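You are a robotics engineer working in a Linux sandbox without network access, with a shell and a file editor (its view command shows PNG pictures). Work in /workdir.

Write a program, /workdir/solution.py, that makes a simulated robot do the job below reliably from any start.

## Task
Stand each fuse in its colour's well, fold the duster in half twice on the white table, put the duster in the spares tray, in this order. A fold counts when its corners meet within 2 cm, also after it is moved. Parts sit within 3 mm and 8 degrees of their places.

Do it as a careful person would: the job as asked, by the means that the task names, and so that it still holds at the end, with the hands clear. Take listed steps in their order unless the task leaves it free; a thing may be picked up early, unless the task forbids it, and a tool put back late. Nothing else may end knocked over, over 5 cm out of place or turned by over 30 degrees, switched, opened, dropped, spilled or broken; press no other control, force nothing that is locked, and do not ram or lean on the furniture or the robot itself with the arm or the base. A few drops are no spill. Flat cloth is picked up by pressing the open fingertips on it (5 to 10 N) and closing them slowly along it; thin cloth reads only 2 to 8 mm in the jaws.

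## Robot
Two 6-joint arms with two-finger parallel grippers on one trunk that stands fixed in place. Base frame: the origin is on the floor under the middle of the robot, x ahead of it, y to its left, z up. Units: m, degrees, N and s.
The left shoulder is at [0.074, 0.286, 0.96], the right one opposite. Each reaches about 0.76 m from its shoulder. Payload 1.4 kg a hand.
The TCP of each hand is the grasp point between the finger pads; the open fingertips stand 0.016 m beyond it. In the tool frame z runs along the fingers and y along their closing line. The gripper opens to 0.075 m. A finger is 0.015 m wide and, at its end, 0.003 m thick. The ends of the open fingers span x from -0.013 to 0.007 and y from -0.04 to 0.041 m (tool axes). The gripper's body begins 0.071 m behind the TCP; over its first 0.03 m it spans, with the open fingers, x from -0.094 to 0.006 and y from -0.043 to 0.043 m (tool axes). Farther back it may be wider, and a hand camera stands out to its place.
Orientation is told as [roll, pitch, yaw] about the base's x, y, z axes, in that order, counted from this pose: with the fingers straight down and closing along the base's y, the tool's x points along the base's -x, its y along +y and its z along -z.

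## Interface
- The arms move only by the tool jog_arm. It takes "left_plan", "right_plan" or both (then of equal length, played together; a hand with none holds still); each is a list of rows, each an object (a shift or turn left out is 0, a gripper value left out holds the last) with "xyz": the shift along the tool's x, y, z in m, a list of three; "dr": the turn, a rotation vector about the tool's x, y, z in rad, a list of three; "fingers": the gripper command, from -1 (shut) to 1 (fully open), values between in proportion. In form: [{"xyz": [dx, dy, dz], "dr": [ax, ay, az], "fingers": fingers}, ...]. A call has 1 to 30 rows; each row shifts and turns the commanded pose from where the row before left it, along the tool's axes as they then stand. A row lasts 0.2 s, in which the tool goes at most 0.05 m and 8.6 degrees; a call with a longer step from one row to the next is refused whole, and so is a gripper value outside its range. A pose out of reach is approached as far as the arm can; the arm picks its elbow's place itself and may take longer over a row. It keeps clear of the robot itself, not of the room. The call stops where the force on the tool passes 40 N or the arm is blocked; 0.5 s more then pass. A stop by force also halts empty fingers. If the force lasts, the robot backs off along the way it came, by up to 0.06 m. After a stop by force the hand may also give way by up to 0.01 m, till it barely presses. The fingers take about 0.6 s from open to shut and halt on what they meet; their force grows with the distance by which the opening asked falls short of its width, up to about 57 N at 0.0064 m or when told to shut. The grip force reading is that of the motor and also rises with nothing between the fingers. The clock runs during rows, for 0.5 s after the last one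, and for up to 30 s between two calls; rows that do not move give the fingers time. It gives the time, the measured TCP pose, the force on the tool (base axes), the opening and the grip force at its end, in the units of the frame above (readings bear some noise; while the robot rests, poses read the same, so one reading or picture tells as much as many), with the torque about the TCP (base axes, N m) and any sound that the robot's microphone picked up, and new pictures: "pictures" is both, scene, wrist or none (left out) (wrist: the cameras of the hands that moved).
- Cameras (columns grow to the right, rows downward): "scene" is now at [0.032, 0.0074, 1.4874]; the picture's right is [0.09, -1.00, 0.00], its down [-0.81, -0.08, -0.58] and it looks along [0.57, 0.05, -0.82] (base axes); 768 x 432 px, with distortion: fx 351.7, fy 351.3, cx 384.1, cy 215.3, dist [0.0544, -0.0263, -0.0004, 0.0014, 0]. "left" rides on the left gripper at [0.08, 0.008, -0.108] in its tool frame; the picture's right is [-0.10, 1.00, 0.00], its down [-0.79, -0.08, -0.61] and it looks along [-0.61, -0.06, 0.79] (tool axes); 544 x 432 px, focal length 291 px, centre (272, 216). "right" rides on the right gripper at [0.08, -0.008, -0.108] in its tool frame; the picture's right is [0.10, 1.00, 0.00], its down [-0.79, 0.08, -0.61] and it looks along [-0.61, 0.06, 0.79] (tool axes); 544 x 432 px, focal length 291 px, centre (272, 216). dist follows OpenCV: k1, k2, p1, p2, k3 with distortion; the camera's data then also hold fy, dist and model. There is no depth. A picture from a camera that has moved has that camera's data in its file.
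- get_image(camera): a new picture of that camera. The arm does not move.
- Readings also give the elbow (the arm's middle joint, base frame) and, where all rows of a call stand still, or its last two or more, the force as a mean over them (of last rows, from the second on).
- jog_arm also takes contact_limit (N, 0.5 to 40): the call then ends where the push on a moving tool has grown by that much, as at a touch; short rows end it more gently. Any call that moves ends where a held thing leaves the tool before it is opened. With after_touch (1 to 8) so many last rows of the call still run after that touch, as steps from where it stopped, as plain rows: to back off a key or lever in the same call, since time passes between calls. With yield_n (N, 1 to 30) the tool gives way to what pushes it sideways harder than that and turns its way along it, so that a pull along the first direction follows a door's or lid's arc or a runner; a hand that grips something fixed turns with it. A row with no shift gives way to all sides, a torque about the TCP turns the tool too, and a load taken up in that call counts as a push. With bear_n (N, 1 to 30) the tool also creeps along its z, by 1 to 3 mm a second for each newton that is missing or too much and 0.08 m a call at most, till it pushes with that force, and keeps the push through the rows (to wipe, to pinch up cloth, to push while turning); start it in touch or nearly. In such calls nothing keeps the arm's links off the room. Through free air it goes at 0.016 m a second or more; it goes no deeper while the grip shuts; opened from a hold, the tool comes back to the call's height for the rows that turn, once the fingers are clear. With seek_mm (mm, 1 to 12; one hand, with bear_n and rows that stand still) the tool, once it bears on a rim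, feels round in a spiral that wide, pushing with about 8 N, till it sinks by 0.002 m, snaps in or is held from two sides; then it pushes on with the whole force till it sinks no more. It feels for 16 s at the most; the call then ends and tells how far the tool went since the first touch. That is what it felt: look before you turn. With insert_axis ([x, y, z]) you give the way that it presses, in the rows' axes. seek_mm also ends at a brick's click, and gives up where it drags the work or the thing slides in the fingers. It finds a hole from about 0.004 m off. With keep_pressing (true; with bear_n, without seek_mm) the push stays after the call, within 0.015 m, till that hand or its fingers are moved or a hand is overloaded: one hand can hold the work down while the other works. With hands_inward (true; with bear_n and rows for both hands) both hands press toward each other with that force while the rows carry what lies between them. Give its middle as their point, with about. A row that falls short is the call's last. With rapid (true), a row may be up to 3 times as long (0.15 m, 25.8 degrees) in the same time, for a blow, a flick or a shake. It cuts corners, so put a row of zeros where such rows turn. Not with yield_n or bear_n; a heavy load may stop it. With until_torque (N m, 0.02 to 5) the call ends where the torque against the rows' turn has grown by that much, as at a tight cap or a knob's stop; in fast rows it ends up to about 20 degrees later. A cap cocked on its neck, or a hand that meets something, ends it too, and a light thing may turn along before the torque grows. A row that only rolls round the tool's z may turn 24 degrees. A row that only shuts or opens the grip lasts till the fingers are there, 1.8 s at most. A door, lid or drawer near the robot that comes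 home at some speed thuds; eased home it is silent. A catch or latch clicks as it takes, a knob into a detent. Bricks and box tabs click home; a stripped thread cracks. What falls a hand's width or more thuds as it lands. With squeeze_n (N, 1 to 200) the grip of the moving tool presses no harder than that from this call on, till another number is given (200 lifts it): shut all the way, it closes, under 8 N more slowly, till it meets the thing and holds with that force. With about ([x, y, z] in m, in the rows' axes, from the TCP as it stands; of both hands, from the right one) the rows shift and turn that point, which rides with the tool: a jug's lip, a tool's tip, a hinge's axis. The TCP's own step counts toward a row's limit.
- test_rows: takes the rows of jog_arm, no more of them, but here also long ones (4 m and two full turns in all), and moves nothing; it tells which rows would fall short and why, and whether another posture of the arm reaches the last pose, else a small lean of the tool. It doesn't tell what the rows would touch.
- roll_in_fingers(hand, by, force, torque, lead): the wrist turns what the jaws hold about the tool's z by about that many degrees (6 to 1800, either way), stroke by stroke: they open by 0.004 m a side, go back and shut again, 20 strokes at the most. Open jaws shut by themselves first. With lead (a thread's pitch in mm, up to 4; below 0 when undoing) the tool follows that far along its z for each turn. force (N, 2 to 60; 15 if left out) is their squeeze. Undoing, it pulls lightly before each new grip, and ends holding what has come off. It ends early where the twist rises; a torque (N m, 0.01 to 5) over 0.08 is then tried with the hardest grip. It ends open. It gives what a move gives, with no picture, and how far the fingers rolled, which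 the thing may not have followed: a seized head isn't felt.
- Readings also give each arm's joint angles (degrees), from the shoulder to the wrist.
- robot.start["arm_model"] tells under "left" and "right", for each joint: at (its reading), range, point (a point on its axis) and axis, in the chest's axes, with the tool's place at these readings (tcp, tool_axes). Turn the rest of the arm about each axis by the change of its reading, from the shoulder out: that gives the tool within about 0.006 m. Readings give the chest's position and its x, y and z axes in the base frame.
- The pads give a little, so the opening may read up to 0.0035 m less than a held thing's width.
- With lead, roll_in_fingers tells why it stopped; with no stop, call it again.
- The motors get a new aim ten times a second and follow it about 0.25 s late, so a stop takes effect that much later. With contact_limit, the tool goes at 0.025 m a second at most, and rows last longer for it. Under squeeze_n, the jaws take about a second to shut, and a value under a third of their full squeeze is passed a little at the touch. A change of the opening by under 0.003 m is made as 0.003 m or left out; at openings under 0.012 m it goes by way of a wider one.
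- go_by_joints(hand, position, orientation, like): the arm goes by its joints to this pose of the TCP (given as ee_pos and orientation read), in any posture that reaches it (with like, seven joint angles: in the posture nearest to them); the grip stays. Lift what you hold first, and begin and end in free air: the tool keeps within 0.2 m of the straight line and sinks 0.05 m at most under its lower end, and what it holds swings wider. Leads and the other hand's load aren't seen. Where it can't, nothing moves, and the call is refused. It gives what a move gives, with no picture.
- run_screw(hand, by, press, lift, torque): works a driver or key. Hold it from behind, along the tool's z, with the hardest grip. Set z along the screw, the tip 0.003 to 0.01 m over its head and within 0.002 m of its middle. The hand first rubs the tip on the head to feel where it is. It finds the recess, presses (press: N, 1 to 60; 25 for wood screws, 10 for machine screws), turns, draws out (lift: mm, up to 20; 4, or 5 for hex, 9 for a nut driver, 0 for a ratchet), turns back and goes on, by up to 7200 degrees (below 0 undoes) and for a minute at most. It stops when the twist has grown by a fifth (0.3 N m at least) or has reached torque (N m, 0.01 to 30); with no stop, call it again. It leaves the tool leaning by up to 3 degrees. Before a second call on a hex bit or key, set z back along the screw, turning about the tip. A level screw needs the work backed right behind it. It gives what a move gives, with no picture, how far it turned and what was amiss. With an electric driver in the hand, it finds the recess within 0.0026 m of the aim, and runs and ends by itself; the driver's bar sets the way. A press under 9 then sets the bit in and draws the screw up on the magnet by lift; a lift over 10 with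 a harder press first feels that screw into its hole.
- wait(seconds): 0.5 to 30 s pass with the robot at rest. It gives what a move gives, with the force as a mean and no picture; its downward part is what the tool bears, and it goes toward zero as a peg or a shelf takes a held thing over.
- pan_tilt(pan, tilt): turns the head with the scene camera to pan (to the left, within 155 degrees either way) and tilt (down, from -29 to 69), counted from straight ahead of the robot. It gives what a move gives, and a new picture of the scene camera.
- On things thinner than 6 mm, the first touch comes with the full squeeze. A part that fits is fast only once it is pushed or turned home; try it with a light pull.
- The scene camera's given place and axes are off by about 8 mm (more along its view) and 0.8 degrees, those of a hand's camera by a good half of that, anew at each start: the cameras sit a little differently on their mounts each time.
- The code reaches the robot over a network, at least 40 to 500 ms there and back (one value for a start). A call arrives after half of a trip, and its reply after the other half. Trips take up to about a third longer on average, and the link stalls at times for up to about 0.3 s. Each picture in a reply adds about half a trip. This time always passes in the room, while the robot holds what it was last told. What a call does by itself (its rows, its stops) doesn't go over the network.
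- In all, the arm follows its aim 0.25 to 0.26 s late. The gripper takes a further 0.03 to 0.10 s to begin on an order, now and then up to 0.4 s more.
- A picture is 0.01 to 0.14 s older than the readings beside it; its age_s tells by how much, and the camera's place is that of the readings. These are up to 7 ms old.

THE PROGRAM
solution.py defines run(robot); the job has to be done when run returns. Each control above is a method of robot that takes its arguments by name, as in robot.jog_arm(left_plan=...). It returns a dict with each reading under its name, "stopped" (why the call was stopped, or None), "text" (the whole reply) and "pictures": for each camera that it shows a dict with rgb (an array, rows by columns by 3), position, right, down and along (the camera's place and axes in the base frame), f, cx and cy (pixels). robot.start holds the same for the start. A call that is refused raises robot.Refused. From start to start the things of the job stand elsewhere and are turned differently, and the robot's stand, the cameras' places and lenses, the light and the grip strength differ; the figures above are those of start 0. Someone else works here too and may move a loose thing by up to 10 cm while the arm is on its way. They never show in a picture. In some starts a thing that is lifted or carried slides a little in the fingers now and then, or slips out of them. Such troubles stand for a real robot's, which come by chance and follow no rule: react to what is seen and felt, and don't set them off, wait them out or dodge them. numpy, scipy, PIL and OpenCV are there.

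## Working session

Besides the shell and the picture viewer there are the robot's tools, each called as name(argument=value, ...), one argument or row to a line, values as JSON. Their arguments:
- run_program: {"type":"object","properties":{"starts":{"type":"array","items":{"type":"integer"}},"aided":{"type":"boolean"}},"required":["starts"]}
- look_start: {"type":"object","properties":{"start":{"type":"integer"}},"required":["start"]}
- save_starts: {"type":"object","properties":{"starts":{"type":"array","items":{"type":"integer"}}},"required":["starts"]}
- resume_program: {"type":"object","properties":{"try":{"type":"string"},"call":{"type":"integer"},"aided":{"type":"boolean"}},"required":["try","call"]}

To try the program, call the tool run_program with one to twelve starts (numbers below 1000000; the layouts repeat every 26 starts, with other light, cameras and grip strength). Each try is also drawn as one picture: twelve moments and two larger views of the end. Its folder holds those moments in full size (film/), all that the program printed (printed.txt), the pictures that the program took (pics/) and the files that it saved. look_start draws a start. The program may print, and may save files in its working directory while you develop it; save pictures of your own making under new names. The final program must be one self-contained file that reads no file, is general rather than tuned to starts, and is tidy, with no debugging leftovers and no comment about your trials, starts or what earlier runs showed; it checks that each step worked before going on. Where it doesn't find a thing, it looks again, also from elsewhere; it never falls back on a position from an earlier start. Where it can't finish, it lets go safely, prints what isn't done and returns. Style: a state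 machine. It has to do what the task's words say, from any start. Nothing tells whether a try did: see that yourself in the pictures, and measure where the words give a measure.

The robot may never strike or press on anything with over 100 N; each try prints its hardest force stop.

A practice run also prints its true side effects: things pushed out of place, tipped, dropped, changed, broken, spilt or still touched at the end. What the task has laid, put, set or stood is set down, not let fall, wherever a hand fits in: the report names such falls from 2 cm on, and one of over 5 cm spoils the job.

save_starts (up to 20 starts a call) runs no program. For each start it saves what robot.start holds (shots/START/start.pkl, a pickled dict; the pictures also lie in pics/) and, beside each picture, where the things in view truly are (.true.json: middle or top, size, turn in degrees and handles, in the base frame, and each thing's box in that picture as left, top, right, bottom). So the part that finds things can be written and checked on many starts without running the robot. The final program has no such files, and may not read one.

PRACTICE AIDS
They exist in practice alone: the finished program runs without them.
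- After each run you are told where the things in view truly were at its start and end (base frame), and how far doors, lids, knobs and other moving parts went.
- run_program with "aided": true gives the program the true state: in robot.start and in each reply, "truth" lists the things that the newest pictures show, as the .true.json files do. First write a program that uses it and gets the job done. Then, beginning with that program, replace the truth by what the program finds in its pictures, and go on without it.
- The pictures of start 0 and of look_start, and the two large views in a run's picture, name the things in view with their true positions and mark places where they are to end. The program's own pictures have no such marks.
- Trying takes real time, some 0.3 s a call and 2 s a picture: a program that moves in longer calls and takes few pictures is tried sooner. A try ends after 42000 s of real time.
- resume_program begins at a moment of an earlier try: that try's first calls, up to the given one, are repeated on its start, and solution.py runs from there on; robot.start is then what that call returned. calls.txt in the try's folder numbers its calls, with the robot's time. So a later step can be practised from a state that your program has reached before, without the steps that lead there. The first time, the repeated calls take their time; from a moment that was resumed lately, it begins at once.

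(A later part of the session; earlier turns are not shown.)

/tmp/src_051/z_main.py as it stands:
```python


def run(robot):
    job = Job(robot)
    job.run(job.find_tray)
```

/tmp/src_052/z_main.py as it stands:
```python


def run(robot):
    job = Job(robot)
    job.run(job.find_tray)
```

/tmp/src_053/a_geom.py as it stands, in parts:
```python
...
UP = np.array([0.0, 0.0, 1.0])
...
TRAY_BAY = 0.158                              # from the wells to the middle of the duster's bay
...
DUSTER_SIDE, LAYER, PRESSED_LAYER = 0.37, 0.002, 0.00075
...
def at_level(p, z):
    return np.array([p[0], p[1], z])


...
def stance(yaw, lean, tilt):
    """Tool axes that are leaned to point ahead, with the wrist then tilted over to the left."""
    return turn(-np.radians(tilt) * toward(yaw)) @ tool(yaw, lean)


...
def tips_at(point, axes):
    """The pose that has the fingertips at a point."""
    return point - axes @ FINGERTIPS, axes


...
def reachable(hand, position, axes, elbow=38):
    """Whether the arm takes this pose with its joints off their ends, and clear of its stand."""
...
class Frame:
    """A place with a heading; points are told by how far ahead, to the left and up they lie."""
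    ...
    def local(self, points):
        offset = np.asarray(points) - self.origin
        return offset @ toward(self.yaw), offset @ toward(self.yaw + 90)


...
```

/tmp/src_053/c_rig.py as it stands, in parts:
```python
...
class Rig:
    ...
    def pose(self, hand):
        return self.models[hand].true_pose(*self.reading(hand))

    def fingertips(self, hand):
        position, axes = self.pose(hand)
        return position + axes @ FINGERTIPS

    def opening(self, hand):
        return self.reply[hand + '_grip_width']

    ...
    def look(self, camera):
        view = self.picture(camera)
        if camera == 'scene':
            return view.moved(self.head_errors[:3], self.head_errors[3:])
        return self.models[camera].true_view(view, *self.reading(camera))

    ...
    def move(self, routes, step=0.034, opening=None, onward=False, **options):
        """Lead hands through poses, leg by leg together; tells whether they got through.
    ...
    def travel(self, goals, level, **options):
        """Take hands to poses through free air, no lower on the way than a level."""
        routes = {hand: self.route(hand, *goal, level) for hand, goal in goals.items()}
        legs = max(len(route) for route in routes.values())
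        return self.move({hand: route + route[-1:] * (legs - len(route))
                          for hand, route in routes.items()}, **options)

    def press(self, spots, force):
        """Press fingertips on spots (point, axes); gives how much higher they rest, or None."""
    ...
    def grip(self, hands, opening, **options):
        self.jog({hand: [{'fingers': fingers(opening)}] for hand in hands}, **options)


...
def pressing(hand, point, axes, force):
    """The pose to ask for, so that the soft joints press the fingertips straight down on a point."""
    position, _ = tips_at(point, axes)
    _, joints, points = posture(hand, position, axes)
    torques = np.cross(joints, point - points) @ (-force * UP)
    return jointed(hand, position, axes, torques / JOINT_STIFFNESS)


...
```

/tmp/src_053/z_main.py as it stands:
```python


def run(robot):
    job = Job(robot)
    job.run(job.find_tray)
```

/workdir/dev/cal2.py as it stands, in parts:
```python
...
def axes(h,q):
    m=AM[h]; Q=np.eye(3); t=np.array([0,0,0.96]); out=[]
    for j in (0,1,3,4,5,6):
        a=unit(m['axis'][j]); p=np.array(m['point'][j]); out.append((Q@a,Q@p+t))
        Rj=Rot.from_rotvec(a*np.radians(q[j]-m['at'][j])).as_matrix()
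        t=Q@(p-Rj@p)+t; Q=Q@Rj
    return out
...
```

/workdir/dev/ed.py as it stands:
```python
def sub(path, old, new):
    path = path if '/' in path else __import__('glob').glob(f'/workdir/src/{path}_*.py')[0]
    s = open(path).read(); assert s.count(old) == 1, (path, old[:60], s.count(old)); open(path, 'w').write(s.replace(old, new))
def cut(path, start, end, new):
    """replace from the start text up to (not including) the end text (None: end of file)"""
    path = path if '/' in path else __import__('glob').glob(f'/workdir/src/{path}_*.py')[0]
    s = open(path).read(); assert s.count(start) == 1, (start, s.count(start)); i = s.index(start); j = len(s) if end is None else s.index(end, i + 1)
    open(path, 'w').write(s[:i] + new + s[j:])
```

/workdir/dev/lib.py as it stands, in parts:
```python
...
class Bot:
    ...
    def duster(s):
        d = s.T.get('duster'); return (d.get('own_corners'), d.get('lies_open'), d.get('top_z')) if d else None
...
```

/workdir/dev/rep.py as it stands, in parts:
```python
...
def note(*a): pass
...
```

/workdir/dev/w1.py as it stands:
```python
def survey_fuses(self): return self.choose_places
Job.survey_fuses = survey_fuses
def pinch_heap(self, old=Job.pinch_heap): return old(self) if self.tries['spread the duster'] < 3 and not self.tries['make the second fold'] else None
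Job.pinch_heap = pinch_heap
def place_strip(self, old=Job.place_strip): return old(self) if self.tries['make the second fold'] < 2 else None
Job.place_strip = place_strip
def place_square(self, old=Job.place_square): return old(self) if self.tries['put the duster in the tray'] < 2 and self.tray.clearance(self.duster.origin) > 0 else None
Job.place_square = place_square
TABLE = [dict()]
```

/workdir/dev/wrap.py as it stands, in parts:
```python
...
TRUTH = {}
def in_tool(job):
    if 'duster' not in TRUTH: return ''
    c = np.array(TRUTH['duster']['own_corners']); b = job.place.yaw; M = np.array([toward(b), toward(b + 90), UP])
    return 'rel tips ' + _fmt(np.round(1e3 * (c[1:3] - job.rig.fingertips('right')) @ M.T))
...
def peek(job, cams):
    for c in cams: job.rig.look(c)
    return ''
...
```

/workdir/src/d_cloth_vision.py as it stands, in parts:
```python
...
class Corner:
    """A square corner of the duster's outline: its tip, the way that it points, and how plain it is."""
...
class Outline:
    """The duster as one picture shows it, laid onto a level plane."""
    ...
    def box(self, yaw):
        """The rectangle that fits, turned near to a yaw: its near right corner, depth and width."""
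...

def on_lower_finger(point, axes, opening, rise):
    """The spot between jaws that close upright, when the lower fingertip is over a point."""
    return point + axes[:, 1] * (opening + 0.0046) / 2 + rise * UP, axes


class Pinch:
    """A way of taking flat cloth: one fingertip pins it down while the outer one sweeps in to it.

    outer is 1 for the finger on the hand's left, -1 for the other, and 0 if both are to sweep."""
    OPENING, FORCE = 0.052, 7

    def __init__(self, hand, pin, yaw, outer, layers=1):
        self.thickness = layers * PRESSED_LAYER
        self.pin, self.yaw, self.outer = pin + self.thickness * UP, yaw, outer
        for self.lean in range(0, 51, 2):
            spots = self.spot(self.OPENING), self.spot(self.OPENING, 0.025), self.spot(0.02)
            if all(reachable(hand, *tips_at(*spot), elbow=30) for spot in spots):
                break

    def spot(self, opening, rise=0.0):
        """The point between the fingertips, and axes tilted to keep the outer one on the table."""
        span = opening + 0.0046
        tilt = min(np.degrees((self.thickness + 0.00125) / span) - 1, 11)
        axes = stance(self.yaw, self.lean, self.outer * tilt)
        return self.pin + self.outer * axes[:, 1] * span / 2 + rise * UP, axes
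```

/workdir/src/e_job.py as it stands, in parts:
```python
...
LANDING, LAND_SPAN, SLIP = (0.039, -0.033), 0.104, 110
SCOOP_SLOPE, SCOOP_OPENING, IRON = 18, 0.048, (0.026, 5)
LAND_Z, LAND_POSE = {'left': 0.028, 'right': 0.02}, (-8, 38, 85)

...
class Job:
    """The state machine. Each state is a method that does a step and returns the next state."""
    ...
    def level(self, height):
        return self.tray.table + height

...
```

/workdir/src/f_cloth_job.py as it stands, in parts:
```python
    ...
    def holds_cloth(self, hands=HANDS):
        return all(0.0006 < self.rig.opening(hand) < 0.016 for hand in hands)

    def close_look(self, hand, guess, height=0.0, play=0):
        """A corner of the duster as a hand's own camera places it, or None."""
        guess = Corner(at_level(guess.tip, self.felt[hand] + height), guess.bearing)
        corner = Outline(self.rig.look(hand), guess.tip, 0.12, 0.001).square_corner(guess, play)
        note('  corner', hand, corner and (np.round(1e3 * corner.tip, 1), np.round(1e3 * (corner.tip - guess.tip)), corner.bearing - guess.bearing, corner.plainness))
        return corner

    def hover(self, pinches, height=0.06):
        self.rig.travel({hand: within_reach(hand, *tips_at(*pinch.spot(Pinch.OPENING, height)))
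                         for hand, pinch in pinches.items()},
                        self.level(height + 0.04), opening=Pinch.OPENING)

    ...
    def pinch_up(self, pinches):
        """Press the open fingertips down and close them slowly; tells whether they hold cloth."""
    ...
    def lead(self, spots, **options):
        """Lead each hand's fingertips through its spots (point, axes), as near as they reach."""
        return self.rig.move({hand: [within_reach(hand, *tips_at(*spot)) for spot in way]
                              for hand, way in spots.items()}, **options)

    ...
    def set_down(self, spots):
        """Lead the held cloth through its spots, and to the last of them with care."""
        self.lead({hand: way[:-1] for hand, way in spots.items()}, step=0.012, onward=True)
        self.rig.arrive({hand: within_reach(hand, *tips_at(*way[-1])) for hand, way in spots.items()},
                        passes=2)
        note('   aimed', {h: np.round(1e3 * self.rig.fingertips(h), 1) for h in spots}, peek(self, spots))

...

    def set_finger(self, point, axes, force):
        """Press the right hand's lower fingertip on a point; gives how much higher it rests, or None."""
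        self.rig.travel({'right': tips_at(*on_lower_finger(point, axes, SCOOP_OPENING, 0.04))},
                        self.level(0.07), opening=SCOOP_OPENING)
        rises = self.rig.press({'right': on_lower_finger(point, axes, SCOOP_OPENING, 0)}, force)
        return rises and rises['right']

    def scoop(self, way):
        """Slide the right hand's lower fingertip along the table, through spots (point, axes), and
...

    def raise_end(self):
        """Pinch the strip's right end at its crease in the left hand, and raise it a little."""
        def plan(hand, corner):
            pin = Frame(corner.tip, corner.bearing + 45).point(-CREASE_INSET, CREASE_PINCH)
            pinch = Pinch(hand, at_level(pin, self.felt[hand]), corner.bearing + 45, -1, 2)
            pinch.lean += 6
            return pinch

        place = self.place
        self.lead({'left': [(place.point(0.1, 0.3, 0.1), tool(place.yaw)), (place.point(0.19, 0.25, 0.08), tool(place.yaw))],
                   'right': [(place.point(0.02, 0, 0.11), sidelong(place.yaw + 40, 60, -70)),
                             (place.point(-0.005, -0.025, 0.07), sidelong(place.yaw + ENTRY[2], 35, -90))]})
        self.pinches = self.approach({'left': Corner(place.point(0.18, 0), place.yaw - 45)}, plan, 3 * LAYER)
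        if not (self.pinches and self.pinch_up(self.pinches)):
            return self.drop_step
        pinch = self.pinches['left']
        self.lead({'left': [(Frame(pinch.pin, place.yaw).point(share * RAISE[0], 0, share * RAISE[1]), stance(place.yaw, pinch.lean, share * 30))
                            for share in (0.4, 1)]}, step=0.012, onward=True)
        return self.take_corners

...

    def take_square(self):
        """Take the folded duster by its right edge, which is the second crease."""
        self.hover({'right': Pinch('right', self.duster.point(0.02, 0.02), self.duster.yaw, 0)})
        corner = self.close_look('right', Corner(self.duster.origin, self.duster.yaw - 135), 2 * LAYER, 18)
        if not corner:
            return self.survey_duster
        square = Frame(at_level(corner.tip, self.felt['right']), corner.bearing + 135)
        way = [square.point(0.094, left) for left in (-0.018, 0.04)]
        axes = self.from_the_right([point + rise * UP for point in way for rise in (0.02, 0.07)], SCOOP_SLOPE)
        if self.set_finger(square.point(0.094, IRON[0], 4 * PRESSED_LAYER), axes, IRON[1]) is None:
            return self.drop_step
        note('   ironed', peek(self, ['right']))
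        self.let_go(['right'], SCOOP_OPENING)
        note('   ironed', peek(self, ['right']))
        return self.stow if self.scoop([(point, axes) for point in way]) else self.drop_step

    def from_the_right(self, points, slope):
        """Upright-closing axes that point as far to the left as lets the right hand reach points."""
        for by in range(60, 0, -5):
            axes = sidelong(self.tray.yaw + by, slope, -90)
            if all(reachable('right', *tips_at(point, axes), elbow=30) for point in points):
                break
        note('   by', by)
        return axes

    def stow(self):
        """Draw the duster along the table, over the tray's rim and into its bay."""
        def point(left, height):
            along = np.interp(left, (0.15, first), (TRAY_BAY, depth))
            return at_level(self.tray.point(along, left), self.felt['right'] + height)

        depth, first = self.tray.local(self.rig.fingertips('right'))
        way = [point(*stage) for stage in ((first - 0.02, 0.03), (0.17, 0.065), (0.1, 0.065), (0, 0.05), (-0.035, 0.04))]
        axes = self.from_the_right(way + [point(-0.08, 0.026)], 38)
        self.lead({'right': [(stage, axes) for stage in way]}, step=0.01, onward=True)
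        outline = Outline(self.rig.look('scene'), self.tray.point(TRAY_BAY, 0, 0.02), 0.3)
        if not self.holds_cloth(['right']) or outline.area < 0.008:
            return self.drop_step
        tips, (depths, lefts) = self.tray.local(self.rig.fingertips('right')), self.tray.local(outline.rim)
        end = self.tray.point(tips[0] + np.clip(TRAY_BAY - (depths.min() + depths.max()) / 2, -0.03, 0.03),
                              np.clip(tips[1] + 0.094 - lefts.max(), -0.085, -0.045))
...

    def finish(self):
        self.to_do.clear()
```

```bash
cd /workdir; for d in $(ls -d runs/* | tail -2); do echo $d; grep -v 'pic\|arrive' $d/trace.txt | cut -c1-150 | head -24; done
```

```text
runs/054_start341
variant {}
#148 t=264 take_square
TRUTH [[409 171 4] [411 167 5] [409 168 7] [404 166 3]] top 23 | 0-3 [6 4 1] 1-2 [2 -1 -2] 2-3 [5 1 4] spread 7
  corner right ([465.8 -13 747.4], [42 0 0], 15, 0.9147)
   by 60
TRUTH [[409 170 4] [411 166 5] [409 167 7] [404 165 3]] top 23 | 0-3 [6 4 1] 1-2 [2 -1 -2] 2-3 [5 1 4] spread 7
   pressed {right: ([4.4 0.5 1.6], 4.5)}
   ironed 
   ironed 
   pressed {right: ([-0 0.7 0], 2)}
TRUTH [[402 185 3] [404 181 5] [402 182 7] [398 180 3]] top 22 | 0-3 [5 4 0] 1-2 [2 -1 -2] 2-3 [4 1 4] spread 6
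TRUTH [[402 185 4] [404 181 5] [402 182 7] [398 180 3]] top 22 | 0-3 [5 4 1] 1-2 [2 -1 -2] 2-3 [4 1 4] spread 6
   slid [5 -4 0] 
TRUTH [[402 186 4] [404 182 5] [402 183 7] [397 182 3]] top 32 | 0-3 [6 3 1] 1-2 [2 -1 -2] 2-3 [5 0 4] spread 7
   closed {right: (0, 0)}  rel tips [[-106 161 -13] [-108 162 -11]]
#169 t=289 drop_step
TRUTH [[401 190 4] [403 186 5] [401 187 7] [396 185 3]] top 25 | 0-3 [6 4 1] 1-2 [2 -1 -2] 2-3 [5 1 4] spread 7
#171 t=293 survey_duster
survey [0.4708 0.0068 0.7447] 19.08 size 0.1933 0.1904 1.021
#174 t=299 place_square
TRUTH [[403 193 4] [405 189 5] [403 190 7] [398 188 3]] top 23 | 0-3 [6 4 1] 1-2 [2 -1 -2] 2-3 [5 1 4] spread 7
   pressed {right: ([-1.7 -0 -0.2], 6.9)}
TRUTH [[419 196 3] [420 191 5] [418 192 7] [414 192 3]] top 23 | 0-3 [6 3 0] 1-2 [2 -1 -2] 2-3 [4 -1 4] spread 6
TRUTH [[419 196 3] [420 191 5] [418 192 7] [413 192 3]] top 23 | 0-3 [7 2 0] 1-2 [2 -1 -2] 2-3 [5 -1 4] spread 7
runs/055_start343
variant {}
#147 t=308 take_square
TRUTH [[389 130 3] [381 151 1] [380 156 1] [392 126 1]] top 18 | 0-3 [-2 5 2] 1-2 [0 -5 0] 2-3 [-4 32 0] spread 32
  corner right ([396.9 -26.9 739.8], [3 13 0], 3, 0.9289)
   by 60
TRUTH [[390 129 3] [381 149 1] [380 154 1] [393 125 1]] top 22 | 0-3 [-2 5 2] 1-2 [0 -5 0] 2-3 [-5 31 0] spread 32
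   pressed {right: ([2 -0.3 0.8], 6)}
   ironed 
   ironed 
   pressed {right: ([1.6 0.3 -0.1], 1.8)}
TRUTH [[384 147 3] [375 167 1] [374 172 1] [387 143 1]] top 19 | 0-3 [-2 5 2] 1-2 [0 -5 0] 2-3 [-5 31 0] spread 32
   slid [3 -2 0] 
TRUTH [[383 150 3] [375 170 1] [374 175 1] [386 146 1]] top 20 | 0-3 [-2 5 2] 1-2 [0 -5 0] 2-3 [-4 31 0] spread 31
   closed {right: (0, 0)}  rel tips [[-73 166 -10] [-72 171 -10]]
#167 t=338 drop_step
TRUTH [[383 150 3] [374 171 1] [373 176 1] [386 146 1]] top 20 | 0-3 [-2 5 2] 1-2 [0 -5 0] 2-3 [-5 32 0] spread 33
#169 t=343 survey_duster
survey [0.4163 -0.0009 0.741] 10.95 size 0.1955 0.1991 1.012
#172 t=349 place_square
TRUTH [[383 151 3] [374 171 1] [374 176 1] [387 147 1]] top 17 | 0-3 [-3 5 2] 1-2 [-1 -5 0] 2-3 [-5 31 0] spread 32
   pressed {right: ([-2.4 1.1 -2], 5)}
TRUTH [[381 131 3] [374 152 1] [373 157 1] [384 127 1]] top 17 | 0-3 [-2 5 2] 1-2 [0 -5 0] 2-3 [-3 32 0] spread 32
   placed 
#181 t=369 take_square
```

```bash
cd /workdir && python dev/at.py 54 'ironed' -1,1,2,3 4 0.7 - 341 && cp /tmp/a.png /tmp/b.png && python dev/at.py 55 'ironed' -1,1,2,3 4 0.7 - 343 && python -c "
import cv2,numpy as np; cv2.imwrite('/tmp/a.png',np.vstack([cv2.imread('/tmp/b.png'),cv2.imread('/tmp/a.png')]))"; ls -la --time-style=full-iso runs/053_start357/log.pkl runs/054*/states.txt runs/054*/p15* runs/055*/p15* runs/055*/log.pkl | cut -c30-
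```

```text
(302, 1524, 3)
(302, 1524, 3)
11 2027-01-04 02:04:40.248452206 +0000 runs/053_start357/log.pkl
74 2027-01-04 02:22:46.260498012 +0000 runs/054_start341/p150r.png
36 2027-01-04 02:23:11.256499066 +0000 runs/054_start341/p156r.png
71 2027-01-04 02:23:21.832499513 +0000 runs/054_start341/p159r.png
84 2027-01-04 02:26:36.926043647 +0000 runs/054_start341/states.txt
44 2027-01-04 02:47:07.425678949 +0000 runs/055_start343/log.pkl
02 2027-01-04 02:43:14.864549833 +0000 runs/055_start343/p154r.png
77 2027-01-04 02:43:30.636550498 +0000 runs/055_start343/p157r.png
```

View /tmp/a.png

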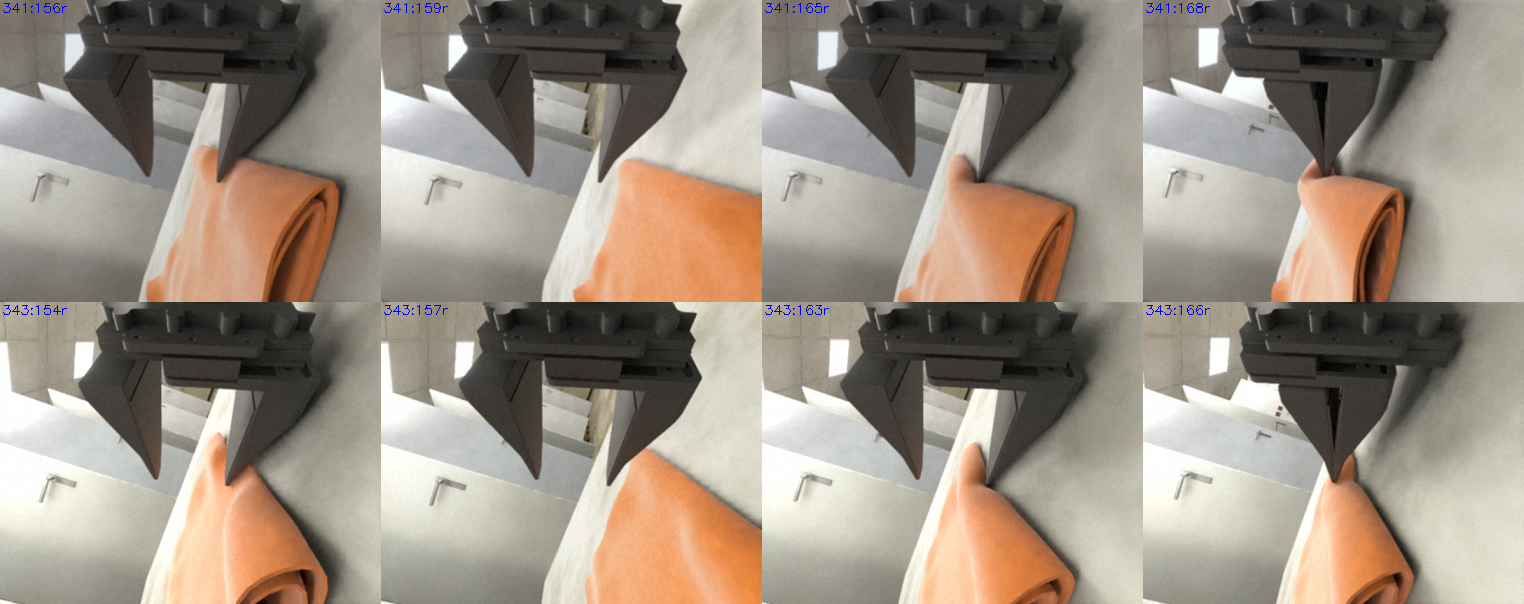

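```bash
cd /workdir/dev && python - <<'EOF'
from ed import *
cut('f','    def set_finger(self','    def raise_end(self):','''    def scoop(self, *ways, enough=0.0006):
        """Slide the right hand's lower fingertip along the table, through spots (point, axes), and
        close on the cloth that has come to lie on it; if too little has, go on by the next way."""
        def jaws(point, axes, opening, rise):
            return point + axes[:, 1] * (opening + 0.0046) / 2 + rise * UP, axes

        rig, wide = self.rig, 0.048
        rig.travel({'right': tips_at(*jaws(*ways[0][0], wide, 0.04))}, self.level(0.07), opening=wide)
        rises = rig.press({'right': jaws(*ways[0][0], wide, 0)}, 1)
        if rises is None:
            return False
        for way in ways:
            rig.move({'right': [pressing('right', *jaws(*spot, wide, rises['right']), 1) for spot in way]},
                     step=0.006, opening=wide, onward=True)
            note('   slid', np.round(1e3 * (rig.fingertips('right') - jaws(*way[-1], wide, rises['right'])[0])), peek(self, ['right']))
            rig.move({'right': [tips_at(*jaws(*way[-1], width, rises['right'] + 0.003))
                                for width in (0.032, 0.02, 0.012)]}, opening=[0.03, 0.014, 0], onward=True)
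            rig.grip(['right'], 0)
            note('   closed', {'right': (round(1e3 * rig.opening('right'), 1), 0)}, peek(self, ['right']), in_tool(self))
            if rig.opening('right') > enough:
                break
        return self.holds_cloth(['right'])

''')
cut('f','''        way = [square.point(0.094, left) for left in (-0.018, 0.04)]''','    def from_the_right','''        axes = self.from_the_right([square.point(0.094, left, rise) for left in (-0.018, 0.07)
                                    for rise in (0.02, 0.07)], SCOOP_SLOPE)
        ways = [[(square.point(0.094, left), axes) for left in way] for way in BITES]
        return self.stow if self.scoop(*ways, enough=0.0034) else self.drop_step

''')
sub('e','SCOOP_SLOPE, SCOOP_OPENING, IRON = 18, 0.048, (0.026, 5)\n','SCOOP_SLOPE, BITES = 18, ((-0.018, 0.04, 0.03), (0.02, 0.055, 0.048), (0.038, 0.072, 0.064))\n')
cut('d','def on_lower_finger','class Pinch','')
EOF
cat >> w1.py <<'EOF'
def drop_step(self, old=Job.drop_step): return old(self) if self.folds < 2 else None
Job.drop_step = drop_step
EOF
cd .. && python dev/build.py extra=w1 resume=053_start341:take_square,053_start343:take_square,053_start347:take_square stop=stow
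```

```text
resume runs/053_start341 call 148 take_square
resume runs/053_start343 call 147 take_square
resume runs/053_start347 call 146 take_square
1818 lines
```

resume_program(
  try="053_start341",
  call=149,
  aided=true,
)

```text
start 341: the program ran to its end; ended at 290 s after 21 calls; force stops 0; side effects: kit cloth is still touched; picture: runs/056_start341/film.png
truly, at the start (base frame, m): green spare fuse middle [0.298, -0.284, 0.769], turned -94.0 degrees; red spare fuse middle [0.269, -0.168, 0.769], turned -86.0 degrees; blue spare fuse middle [0.311, -0.423, 0.769], turned -100.0 degrees; yellow spare fuse middle [0.285, -0.218, 0.769], turned -92.0 degrees; white spare fuse middle [0.3, -0.333, 0.769], turned -75.0 degrees; duster middle [0.479, 0.199, 0.762], its own corners [[0.423, 0.288, 0.741], [0.398, 0.16, 0.768], [0.455, 0.098, 0.741], [0.592, 0.312, 0.741]], 29% lying open; white table top [0.527, -0.01, 0.74], turned -86.0 degrees; spares tray top [0.545, -0.31, 0.744], turned -86.0 degrees; spares tray middle [0.514, -0.312, 0.755], turned -86.0 degrees
truly, at the end (base frame, m): green spare fuse middle [0.298, -0.284, 0.769], turned -94.0 degrees; red spare fuse middle [0.269, -0.168, 0.769], turned -86.0 degrees; blue spare fuse middle [0.311, -0.423, 0.769], turned -100.0 degrees; yellow spare fuse middle [0.285, -0.218, 0.769], turned -92.0 degrees; duster middle [0.499, 0.16, 0.744], its own corners [[0.388, 0.212, 0.744], [0.39, 0.208, 0.745], [0.388, 0.209, 0.747], [0.383, 0.207, 0.743]], 26% lying open; white table top [0.527, -0.01, 0.74], turned -86.0 degrees; spares tray middle [0.514, -0.312, 0.755], turned -86.0 degrees
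Not done: stand the fuses in their wells; fold the duster twice; put the duster in the tray
```

resume_program(
  try="053_start343",
  call=148,
  aided=true,
)

```text
start 343: the program ran to its end; ended at 342 s after 22 calls; force stops 0; side effects: spare red is still touched; kit cloth is still touched; picture: runs/057_start343/film.png
truly, at the start (base frame, m): green spare fuse middle [0.278, -0.343, 0.769], turned -86.0 degrees; red spare fuse middle [0.401, -0.155, 0.769], turned -119.0 degrees; blue spare fuse middle [0.302, -0.462, 0.769], turned -82.0 degrees; yellow spare fuse middle [0.286, -0.249, 0.769], turned -69.0 degrees; white spare fuse middle [0.277, -0.414, 0.769], turned -82.0 degrees; duster middle [0.454, 0.16, 0.762], its own corners [[0.396, 0.248, 0.741], [0.374, 0.119, 0.768], [0.433, 0.059, 0.741], [0.563, 0.277, 0.741]], 29% lying open; white table top [0.508, -0.048, 0.74], turned -84.0 degrees; spares tray top [0.534, -0.346, 0.744], turned -84.0 degrees; spares tray middle [0.503, -0.35, 0.755], turned -84.0 degrees
truly, at the end (base frame, m): red spare fuse middle [0.401, -0.155, 0.769], turned -119.0 degrees; blue spare fuse middle [0.302, -0.462, 0.769], turned -82.0 degrees; yellow spare fuse middle [0.286, -0.249, 0.769], turned -69.0 degrees; duster middle [0.475, 0.12, 0.744], its own corners [[0.375, 0.172, 0.743], [0.366, 0.192, 0.741], [0.364, 0.197, 0.741], [0.378, 0.169, 0.741]], 27% lying open; white table top [0.508, -0.048, 0.74], turned -84.0 degrees; spares tray middle [0.503, -0.35, 0.755], turned -84.0 degrees
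Not done: stand the fuses in their wells; fold the duster twice; put the duster in the tray
```

```bash
cd /workdir; for d in $(ls -d runs/* | tail -2); do echo $d; grep -v 'pic\|arrive' $d/trace.txt | sed 's/TRUTH.*\] \(\[[^]]*\]\)\] top/\1 top/' | cut -c1-150 | head -24; done; python dev/at.py 56 'slid' -1,1,2,3,4,5 6 0.8 150,0,544,300 341 && cp /tmp/a.png /tmp/b.png && python dev/at.py 57 'slid' -1,1,2,3,4,5 6 0.8 150,0,544,300 343 && python -c "
import cv2,numpy as np; cv2.imwrite('/tmp/a.png',np.vstack([cv2.imread('/tmp/b.png'),cv2.imread('/tmp/a.png')]))"
```

```text
runs/056_start341
variant {}
#148 t=264 take_square
[404 166 3] top 23 | 0-3 [6 4 1] 1-2 [2 -1 -2] 2-3 [5 1 4] spread 7
  corner right ([465.5 -13.1 747.4], [41 0 0], 15, 0.9193)
   by 60
   pressed {right: ([1.5 -0.1 0.1], 2.4)}
[398 178 3] top 23 | 0-3 [5 4 0] 1-2 [2 -1 -2] 2-3 [4 1 4] spread 6
   slid [4 -0 1] 
[398 179 3] top 28 | 0-3 [5 4 1] 1-2 [2 -1 -2] 2-3 [4 1 4] spread 6
   closed {right: (0, 0)}  rel tips [[-107 167 -14] [-108 168 -12]]
[390 195 3] top 23 | 0-3 [5 3 0] 1-2 [1 -1 -2] 2-3 [5 0 4] spread 6
   slid [2 1 2] 
[390 195 3] top 24 | 0-3 [5 4 1] 1-2 [1 -1 -2] 2-3 [5 1 4] spread 7
   closed {right: (0, 0)}  rel tips [[-109 166 -14] [-110 168 -12]]
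[383 207 3] top 23 | 0-3 [6 4 0] 1-2 [2 -1 -2] 2-3 [5 1 4] spread 7
   slid [3 1 2] 
[383 207 3] top 25 | 0-3 [6 4 1] 1-2 [2 -1 -2] 2-3 [5 1 4] spread 7
   closed {right: (0, 0)}  rel tips [[-111 164 -14] [-113 165 -12]]
#169 t=290 drop_step
runs/057_start343
variant {}
#147 t=308 take_square
[392 126 1] top 18 | 0-3 [-2 5 2] 1-2 [0 -5 0] 2-3 [-4 32 0] spread 32
  corner right ([397.1 -27 739.8], [3 13 0], 3, 0.9304)
   by 60
   pressed {right: ([1.1 -1.3 -0], 2.4)}
[387 142 1] top 19 | 0-3 [-2 5 2] 1-2 [0 -5 0] 2-3 [-4 31 0] spread 31
   slid [1 0 1] 
   closed {right: (0, 0)}  rel tips [[-71 171 -9] [-70 176 -9]]
[383 156 1] top 20 | 0-3 [-3 5 2] 1-2 [-1 -4 0] 2-3 [-5 31 0] spread 32
   slid [2 0 1] 
[383 156 1] top 21 | 0-3 [-3 5 2] 1-2 [0 -5 0] 2-3 [-5 31 0] spread 32
   closed {right: (0, 0)}  rel tips [[-75 168 -12] [-75 173 -12]]
[378 169 1] top 20 | 0-3 [-2 4 2] 1-2 [1 -4 0] 2-3 [-6 31 0] spread 31
   slid [2 1 3] 
[378 169 1] top 17 | 0-3 [-2 4 2] 1-2 [1 -5 0] 2-3 [-6 31 0] spread 31
  #167 ! the right forearm leant on something, up to 5 N
  #168 ! the right forearm leant on something, up to 5 N
   closed {right: (0, 0)}  rel tips [[-78 165 -12] [-79 170 -12]]
#169 t=342 drop_step
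(240, 1890, 3)
(240, 1890, 3)
```

View /tmp/a.png

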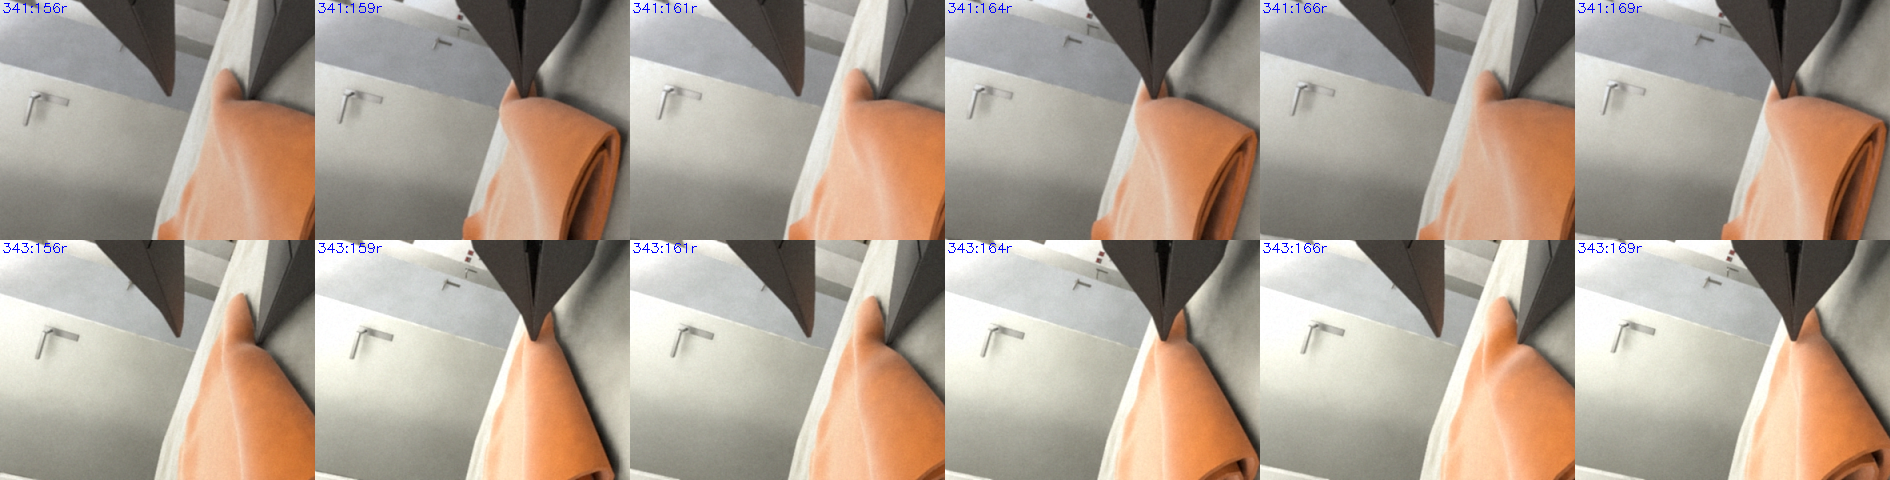

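```bash
cd /workdir && cp /tmp/src_053/* src/ && cd dev && python - <<'EOF'
from ed import *
cut('f','    def take_square(self):','    def finish(self):','''    def take_square(self):
        """Take the folded duster by its right edge, which is the second crease."""
        self.hover({'right': Pinch('right', self.duster.point(0.02, 0.02), self.duster.yaw, 0)})
        corner = self.close_look('right', Corner(self.duster.origin, self.duster.yaw - 135), 2 * LAYER, 18)
        if not corner:
            return self.survey_duster
        square = Frame(at_level(corner.tip, self.felt['right']), corner.bearing + 135)
        self.pinches = {'right': Pinch('right', square.point(0.094, SQUARE_PINCH), square.yaw, -1, 4)}
        self.hover(self.pinches, 0.04)
        return self.stow if self.pinch_up(self.pinches) else self.drop_step

    def stow(self):
        """Draw the duster along the table, over the tray's rim and into its bay."""
        def spot(depth, left, height, tilt):
            point = at_level(self.tray.point(depth, left), self.felt['right'] + height)
            leaned = [stance(self.tray.yaw, lean, -tilt) for lean in range(0, 61, 2)]
            return point, next((axes for axes in leaned if reachable('right', *tips_at(point, axes))), leaned[-1])

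        note(peek(self, ['right']))
        depth, first = self.tray.local(self.rig.fingertips('right'))
        self.lead({'right': [spot(np.interp(left, (0.15, first), (TRAY_BAY, depth)), left, height, CARRY_TILT)
                             for left, height in ((first - 0.02, 0.03), (0.17, 0.06), (0.1, 0.06), (0, 0.045), (-0.03, 0.035))]},
                  step=0.01, onward=True)
        note(peek(self, ['right']))
        outline = Outline(self.rig.look('scene'), self.tray.point(TRAY_BAY, 0, 0.02), 0.3)
        if not self.holds_cloth(['right']) or outline.area < 0.008:
            return self.drop_step
        tips, (depths, lefts) = self.tray.local(self.rig.fingertips('right')), self.tray.local(outline.rim)
        end = (tips[0] + np.clip(TRAY_BAY - (depths.min() + depths.max()) / 2, -0.03, 0.03),
               np.clip(tips[1] + 0.094 - lefts.max(), -0.085, -0.045))
        note('   last', tips, end, outline.box(self.tray.yaw)[0].yaw - self.tray.yaw)
        self.set_down({'right': [spot(*end, height, CARRY_TILT) for height in (0.028, 0.018)]})
        note(peek(self, ['right']))
        rig = self.rig
        tips, axes = rig.fingertips('right'), rig.pose('right')[1]
        rig.grip(['right'], 0.036)
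        self.lead({'right': [(tips - 0.035 * axes[:, 2] + rise * UP, axes) for rise in (0, 0.05)]}, step=0.008, onward=True)
        note(peek(self, ['right']))
        return self.survey_duster

''')
sub('e','SCOOP_SLOPE = 18\n','SQUARE_PINCH, CARRY_TILT = 0.03, 35\n')
EOF
cd .. && python dev/build.py extra=w1 resume=053_start341:take_square,053_start343:take_square stop=place_square
```

```text
resume runs/053_start341 call 148 take_square
resume runs/053_start343 call 147 take_square
1812 lines
```

resume_program(
  try="053_start341",
  call=149,
  aided=true,
)

```text
start 341: the program ran to its end; ended at 304 s after 23 calls; force stops 0; side effects: none; picture: runs/058_start341/film.png
truly, at the start (base frame, m): green spare fuse middle [0.298, -0.284, 0.769], turned -94.0 degrees; red spare fuse middle [0.269, -0.168, 0.769], turned -86.0 degrees; blue spare fuse middle [0.311, -0.423, 0.769], turned -100.0 degrees; yellow spare fuse middle [0.285, -0.218, 0.769], turned -92.0 degrees; white spare fuse middle [0.3, -0.333, 0.769], turned -75.0 degrees; duster middle [0.479, 0.199, 0.762], its own corners [[0.423, 0.288, 0.741], [0.398, 0.16, 0.768], [0.455, 0.098, 0.741], [0.592, 0.312, 0.741]], 29% lying open; white table top [0.527, -0.01, 0.74], turned -86.0 degrees; spares tray top [0.545, -0.31, 0.744], turned -86.0 degrees; spares tray middle [0.514, -0.312, 0.755], turned -86.0 degrees
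truly, at the end (base frame, m): green spare fuse middle [0.298, -0.284, 0.769], turned -94.0 degrees; red spare fuse middle [0.269, -0.168, 0.769], turned -86.0 degrees; blue spare fuse middle [0.311, -0.423, 0.769], turned -100.0 degrees; yellow spare fuse middle [0.285, -0.218, 0.769], turned -92.0 degrees; white spare fuse middle [0.3, -0.333, 0.769], turned -75.0 degrees; duster middle [0.545, -0.314, 0.749], its own corners [[0.45, -0.231, 0.749], [0.45, -0.234, 0.75], [0.431, -0.296, 0.745], [0.447, -0.229, 0.748]], 28% lying open; white table top [0.527, -0.01, 0.74], turned -86.0 degrees; spares tray top [0.545, -0.31, 0.744], turned -86.0 degrees; spares tray middle [0.514, -0.312, 0.755], turned -86.0 degrees
The job is done.
```

resume_program(
  try="053_start343",
  call=148,
  aided=true,
)

```text
start 343: the program ran to its end; ended at 356 s after 25 calls; force stops 0; side effects: none; picture: runs/059_start343/film.png
truly, at the start (base frame, m): green spare fuse middle [0.278, -0.343, 0.769], turned -86.0 degrees; red spare fuse middle [0.401, -0.155, 0.769], turned -119.0 degrees; blue spare fuse middle [0.302, -0.462, 0.769], turned -82.0 degrees; yellow spare fuse middle [0.286, -0.249, 0.769], turned -69.0 degrees; white spare fuse middle [0.277, -0.414, 0.769], turned -82.0 degrees; duster middle [0.454, 0.16, 0.762], its own corners [[0.396, 0.248, 0.741], [0.374, 0.119, 0.768], [0.433, 0.059, 0.741], [0.563, 0.277, 0.741]], 29% lying open; white table top [0.508, -0.048, 0.74], turned -84.0 degrees; spares tray top [0.534, -0.346, 0.744], turned -84.0 degrees; spares tray middle [0.503, -0.35, 0.755], turned -84.0 degrees
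truly, at the end (base frame, m): green spare fuse middle [0.278, -0.343, 0.769], turned -86.0 degrees; red spare fuse middle [0.401, -0.155, 0.769], turned -119.0 degrees; blue spare fuse middle [0.302, -0.462, 0.769], turned -82.0 degrees; yellow spare fuse middle [0.286, -0.249, 0.769], turned -69.0 degrees; white spare fuse middle [0.277, -0.414, 0.769], turned -82.0 degrees; duster middle [0.53, -0.35, 0.749], its own corners [[0.465, -0.252, 0.747], [0.484, -0.228, 0.758], [0.465, -0.246, 0.751], [0.465, -0.251, 0.745]], 26% lying open; white table top [0.508, -0.048, 0.74], turned -84.0 degrees; spares tray top [0.534, -0.346, 0.744], turned -84.0 degrees; spares tray middle [0.503, -0.35, 0.755], turned -84.0 degrees
Not done: stand the fuses in their wells; fold the duster twice; put the duster in the tray
```

```bash
cd /workdir && cat > dev/last2.sh <<'EOF'
#!/bin/bash
# last2.sh [regex offs scale crop]: traces and pictures of the last two tries
cd /workdir; i=0
for d in $(ls -d runs/* | tail -2); do echo $d; grep -v 'pic\|arrive\|^$' $d/trace.txt | sed 's/TRUTH.*\] \(\[[^]]*\]\)\] top/\1 top/' | cut -c1-130 | uniq | head -${N:-30}
b=$(basename $d); python dev/at.py $((10#${b%%_*})) "$1" $2 $(($(echo $2 | tr -cd , | wc -c)+1)) $3 $4 ${b##*start} >/dev/null; cp /tmp/a.png /tmp/b$i.png; i=$((i+1)); done
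python -c "
import cv2,numpy as np; a,b=cv2.imread('/tmp/b0.png'),cv2.imread('/tmp/b1.png'); w=min(a.shape[1],b.shape[1]); cv2.imwrite('/tmp/a.png',np.vstack([a[:,:w],b[:,:w]]))"
EOF
chmod +x dev/last2.sh; dev/last2.sh ' stow' 1,2,5,6,7 0.55 -
```

```text
runs/058_start341
variant {}
#148 t=264 take_square
[404 166 3] top 23 | 0-3 [6 4 1] 1-2 [2 -1 -2] 2-3 [5 1 4] spread 7
  corner right ([465.5 -13.1 747.4], [41 0 0], 15, 0.9193)
[404 166 3] top 23 | 0-3 [6 4 1] 1-2 [2 -1 -2] 2-3 [5 0 4] spread 7
   pressed {right: ([0.3 2.7 -1], 8.8)}
[405 161 4] top 36 | 0-3 [5 4 0] 1-2 [10 31 0] 2-3 [-4 -32 1] spread 37
   closed {right: (1.8, 24, [10 -7 -2])}
#156 t=279 stow
[420 -37 3] top 66 | 0-3 [5 3 0] 1-2 [24 55 4] 2-3 [-20 -56 -2] spread 64
[438 -177 40] top 46 | 0-3 [0 -2 0] 1-2 [33 43 34] 2-3 [-32 -47 -33] spread 66
[438 -177 40] top 46 | 0-3 [0 -2 0] 1-2 [33 42 34] 2-3 [-32 -47 -33] spread 66
   last (0.1556, -0.02952) (0.1677, -0.085) 6.724
[446 -217 8] top 31 | 0-3 [2 -3 1] 1-2 [35 54 3] 2-3 [-34 -59 -1] spread 68
[447 -228 8] top 30 | 0-3 [2 -3 1] 1-2 [35 55 4] 2-3 [-34 -60 -2] spread 69
[447 -229 8] top 31 | 0-3 [2 -3 1] 1-2 [35 55 5] 2-3 [-34 -60 -3] spread 69
   aimed {right: [557.6 -402.3 758]} 
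[447 -229 8] top 32 | 0-3 [2 -3 1] 1-2 [34 55 5] 2-3 [-33 -61 -3] spread 69
#169 t=300 survey_duster
survey [0.4706 -0.4392 0.7447] 8.556 size 0.1957 0.2049 1.008
#171 t=304 finish
runs/059_start343
variant {}
#147 t=308 take_square
[392 126 1] top 18 | 0-3 [-2 5 2] 1-2 [0 -5 0] 2-3 [-4 32 0] spread 32
  corner right ([397.1 -27 739.8], [3 13 0], 3, 0.9304)
[392 126 1] top 17 | 0-3 [-2 5 2] 1-2 [0 -5 0] 2-3 [-3 32 0] spread 32
   pressed {right: ([-6.4 -3.4 -3.4], 10.4)}
   pressed {right: ([-6.1 -3.6 -3.6], 11.9)}
[399 125 1] top 49 | 0-3 [-1 5 2] 1-2 [2 7 -6] 2-3 [-1 22 6] spread 29
   closed {right: (5, 8, [-3 -16 -0])}
#157 t=327 stow
[450 -90 1] top 77 | 0-3 [-1 5 2] 1-2 [14 19 -6] 2-3 [-6 10 6] spread 30
[472 -223 41] top 60 | 0-3 [-1 -1 2] 1-2 [17 15 5] 2-3 [1 -1 14] spread 30
   last (0.1484, -0.0316) (0.1327, -0.07094) -17.72
[468 -242 5] top 55 | 0-3 [0 0 2] 1-2 [24 5 14] 2-3 [2 4 9] spread 36
[465 -251 5] top 52 | 0-3 [0 -1 2] 1-2 [23 13 8] 2-3 [1 4 6] spread 33
[465 -251 5] top 52 | 0-3 [0 -1 2] 1-2 [23 12 7] 2-3 [1 5 6] spread 33
   aimed {right: [510.3 -409.4 745]} 
#170 t=352 survey_duster
survey [0.4185 -0.4032 0.741] -18.43 size 0.1916 0.1964 1.006
#172 t=355 place_square
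```

View /tmp/a.png

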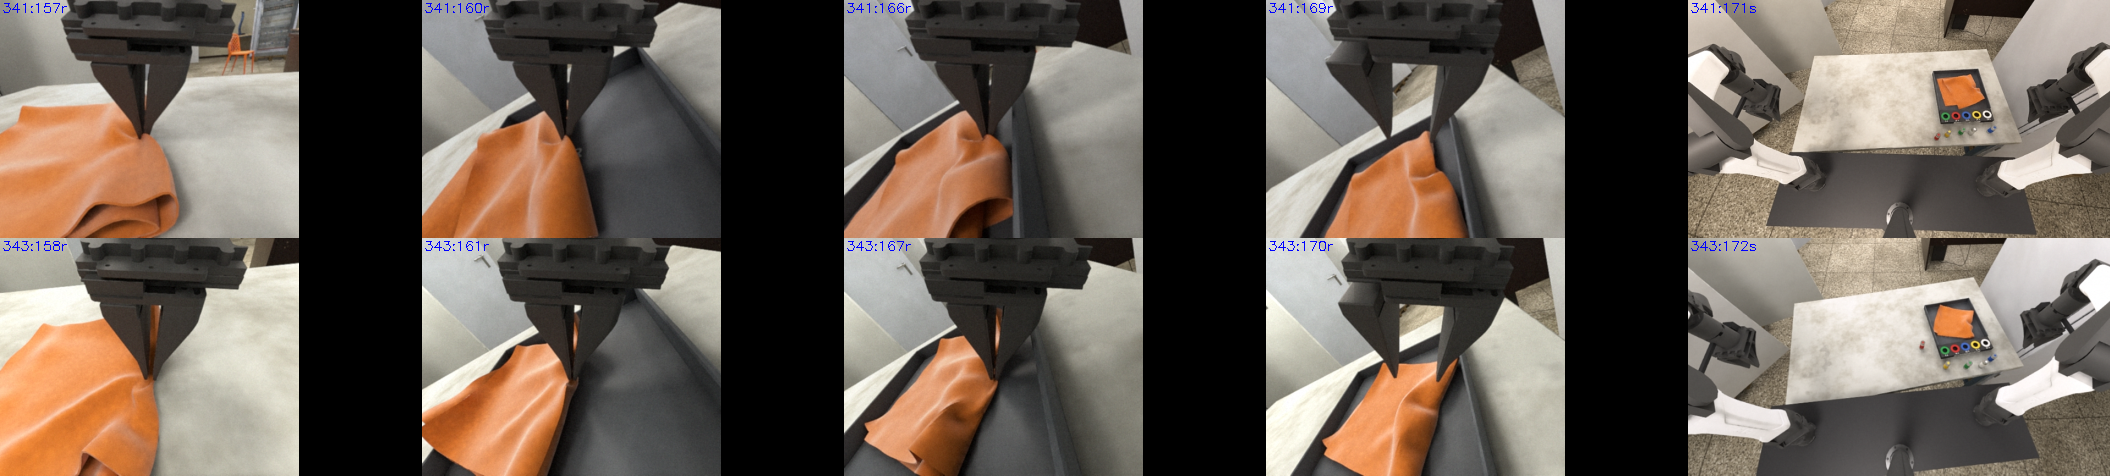

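```bash
cd /workdir && cp /tmp/src_053/* src/ && cd dev && python - <<'EOF'
from ed import *
sub('f','''        way = [square.point(0.094, left) for left in (-0.018, 0.04)]''','''        way = [square.point(*spot) for spot in SQUARE_WAY]''')
sub('e','SCOOP_SLOPE = 18\n','SCOOP_SLOPE, SQUARE_WAY = 18, ((0.165, -0.022), (0.165, 0.03), (0.094, 0.04))\n')
EOF
cd .. && python dev/build.py extra=w1 resume=053_start341:take_square,053_start343:take_square stop=stow
```

```text
resume runs/053_start341 call 148 take_square
resume runs/053_start343 call 147 take_square
1814 lines
```

resume_program(
  try="053_start341",
  call=149,
  aided=true,
)

```text
start 341: the program ran to its end; ended at 284 s after 14 calls; force stops 0; side effects: kit cloth is still touched; picture: runs/060_start341/film.png
truly, at the start (base frame, m): green spare fuse middle [0.298, -0.284, 0.769], turned -94.0 degrees; red spare fuse middle [0.269, -0.168, 0.769], turned -86.0 degrees; blue spare fuse middle [0.311, -0.423, 0.769], turned -100.0 degrees; yellow spare fuse middle [0.285, -0.218, 0.769], turned -92.0 degrees; white spare fuse middle [0.3, -0.333, 0.769], turned -75.0 degrees; duster middle [0.479, 0.199, 0.762], its own corners [[0.423, 0.288, 0.741], [0.398, 0.16, 0.768], [0.455, 0.098, 0.741], [0.592, 0.312, 0.741]], 29% lying open; white table top [0.527, -0.01, 0.74], turned -86.0 degrees; spares tray top [0.545, -0.31, 0.744], turned -86.0 degrees; spares tray middle [0.514, -0.312, 0.755], turned -86.0 degrees
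truly, at the end (base frame, m): green spare fuse middle [0.298, -0.284, 0.769], turned -94.0 degrees; red spare fuse middle [0.269, -0.168, 0.769], turned -86.0 degrees; blue spare fuse middle [0.311, -0.423, 0.769], turned -100.0 degrees; yellow spare fuse middle [0.285, -0.218, 0.769], turned -92.0 degrees; duster middle [0.512, 0.116, 0.746], its own corners [[0.406, 0.178, 0.744], [0.408, 0.174, 0.745], [0.406, 0.175, 0.747], [0.401, 0.174, 0.743]], 26% lying open; white table top [0.527, -0.01, 0.74], turned -86.0 degrees; spares tray middle [0.514, -0.312, 0.755], turned -86.0 degrees
Not done: stand the fuses in their wells; fold the duster twice; put the duster in the tray
```

resume_program(
  try="053_start343",
  call=148,
  aided=true,
)

```text
start 343: the program ran to its end; ended at 332 s after 14 calls; force stops 0; side effects: spare red is still touched; kit cloth is still touched; picture: runs/061_start343/film.png
truly, at the start (base frame, m): green spare fuse middle [0.278, -0.343, 0.769], turned -86.0 degrees; red spare fuse middle [0.401, -0.155, 0.769], turned -119.0 degrees; blue spare fuse middle [0.302, -0.462, 0.769], turned -82.0 degrees; yellow spare fuse middle [0.286, -0.249, 0.769], turned -69.0 degrees; white spare fuse middle [0.277, -0.414, 0.769], turned -82.0 degrees; duster middle [0.454, 0.16, 0.762], its own corners [[0.396, 0.248, 0.741], [0.374, 0.119, 0.768], [0.433, 0.059, 0.741], [0.563, 0.277, 0.741]], 29% lying open; white table top [0.508, -0.048, 0.74], turned -84.0 degrees; spares tray top [0.534, -0.346, 0.744], turned -84.0 degrees; spares tray middle [0.503, -0.35, 0.755], turned -84.0 degrees
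truly, at the end (base frame, m): green spare fuse middle [0.278, -0.343, 0.769], turned -86.0 degrees; red spare fuse middle [0.401, -0.155, 0.769], turned -119.0 degrees; blue spare fuse middle [0.302, -0.462, 0.769], turned -82.0 degrees; yellow spare fuse middle [0.286, -0.249, 0.769], turned -69.0 degrees; duster middle [0.477, 0.076, 0.746], its own corners [[0.386, 0.14, 0.743], [0.38, 0.161, 0.741], [0.379, 0.166, 0.741], [0.389, 0.136, 0.741]], 26% lying open; white table top [0.508, -0.048, 0.74], turned -84.0 degrees; spares tray middle [0.503, -0.35, 0.755], turned -84.0 degrees
Not done: stand the fuses in their wells; fold the duster twice; put the duster in the tray
```

```bash
cd /workdir && dev/last2.sh 'take_square' 1,2,3,4 0.7 -
```

```text
runs/060_start341
variant {}
#148 t=264 take_square
[404 166 3] top 23 | 0-3 [6 4 1] 1-2 [2 -1 -2] 2-3 [5 1 4] spread 7
  corner right ([465.8 -12.9 747.4], [42 0 0], 15, 0.9125)
   by 60
   pressed {right: ([1.7 0.3 -0.8], 2.1)}
[403 166 3] top 24 | 0-3 [6 4 1] 1-2 [3 -1 -2] 2-3 [4 0 4] spread 7
   slid [5 -2 1] 
[402 169 3] top 26 | 0-3 [6 4 1] 1-2 [2 -1 -2] 2-3 [5 1 4] spread 7
   slid [8 -2 4] 
[401 174 3] top 28 | 0-3 [6 3 1] 1-2 [2 -1 -2] 2-3 [5 0 4] spread 7
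   closed {right: (6.6, 0)}  rel tips [[-107 151 -15] [-108 153 -13]]
#162 t=284 stow
runs/061_start343
variant {}
#147 t=308 take_square
[392 126 1] top 18 | 0-3 [-2 5 2] 1-2 [0 -5 0] 2-3 [-4 32 0] spread 32
  corner right ([397.2 -26.9 739.8], [3 13 0], 3, 0.9299)
   by 60
   pressed {right: ([-0.2 -0.9 -2.3], 3.2)}
   slid [2 -2 0] 
[390 131 1] top 28 | 0-3 [-2 5 2] 1-2 [0 -5 0] 2-3 [-3 32 0] spread 32
   slid [7 -2 4] 
[389 136 1] top 34 | 0-3 [-2 5 2] 1-2 [0 -5 0] 2-3 [-2 32 0] spread 32
  #159 ! the right forearm leant on something, up to 6 N
   closed {right: (7.6, 0)}  rel tips [[-72 157 -10] [-72 162 -10]]
#161 t=332 stow
```

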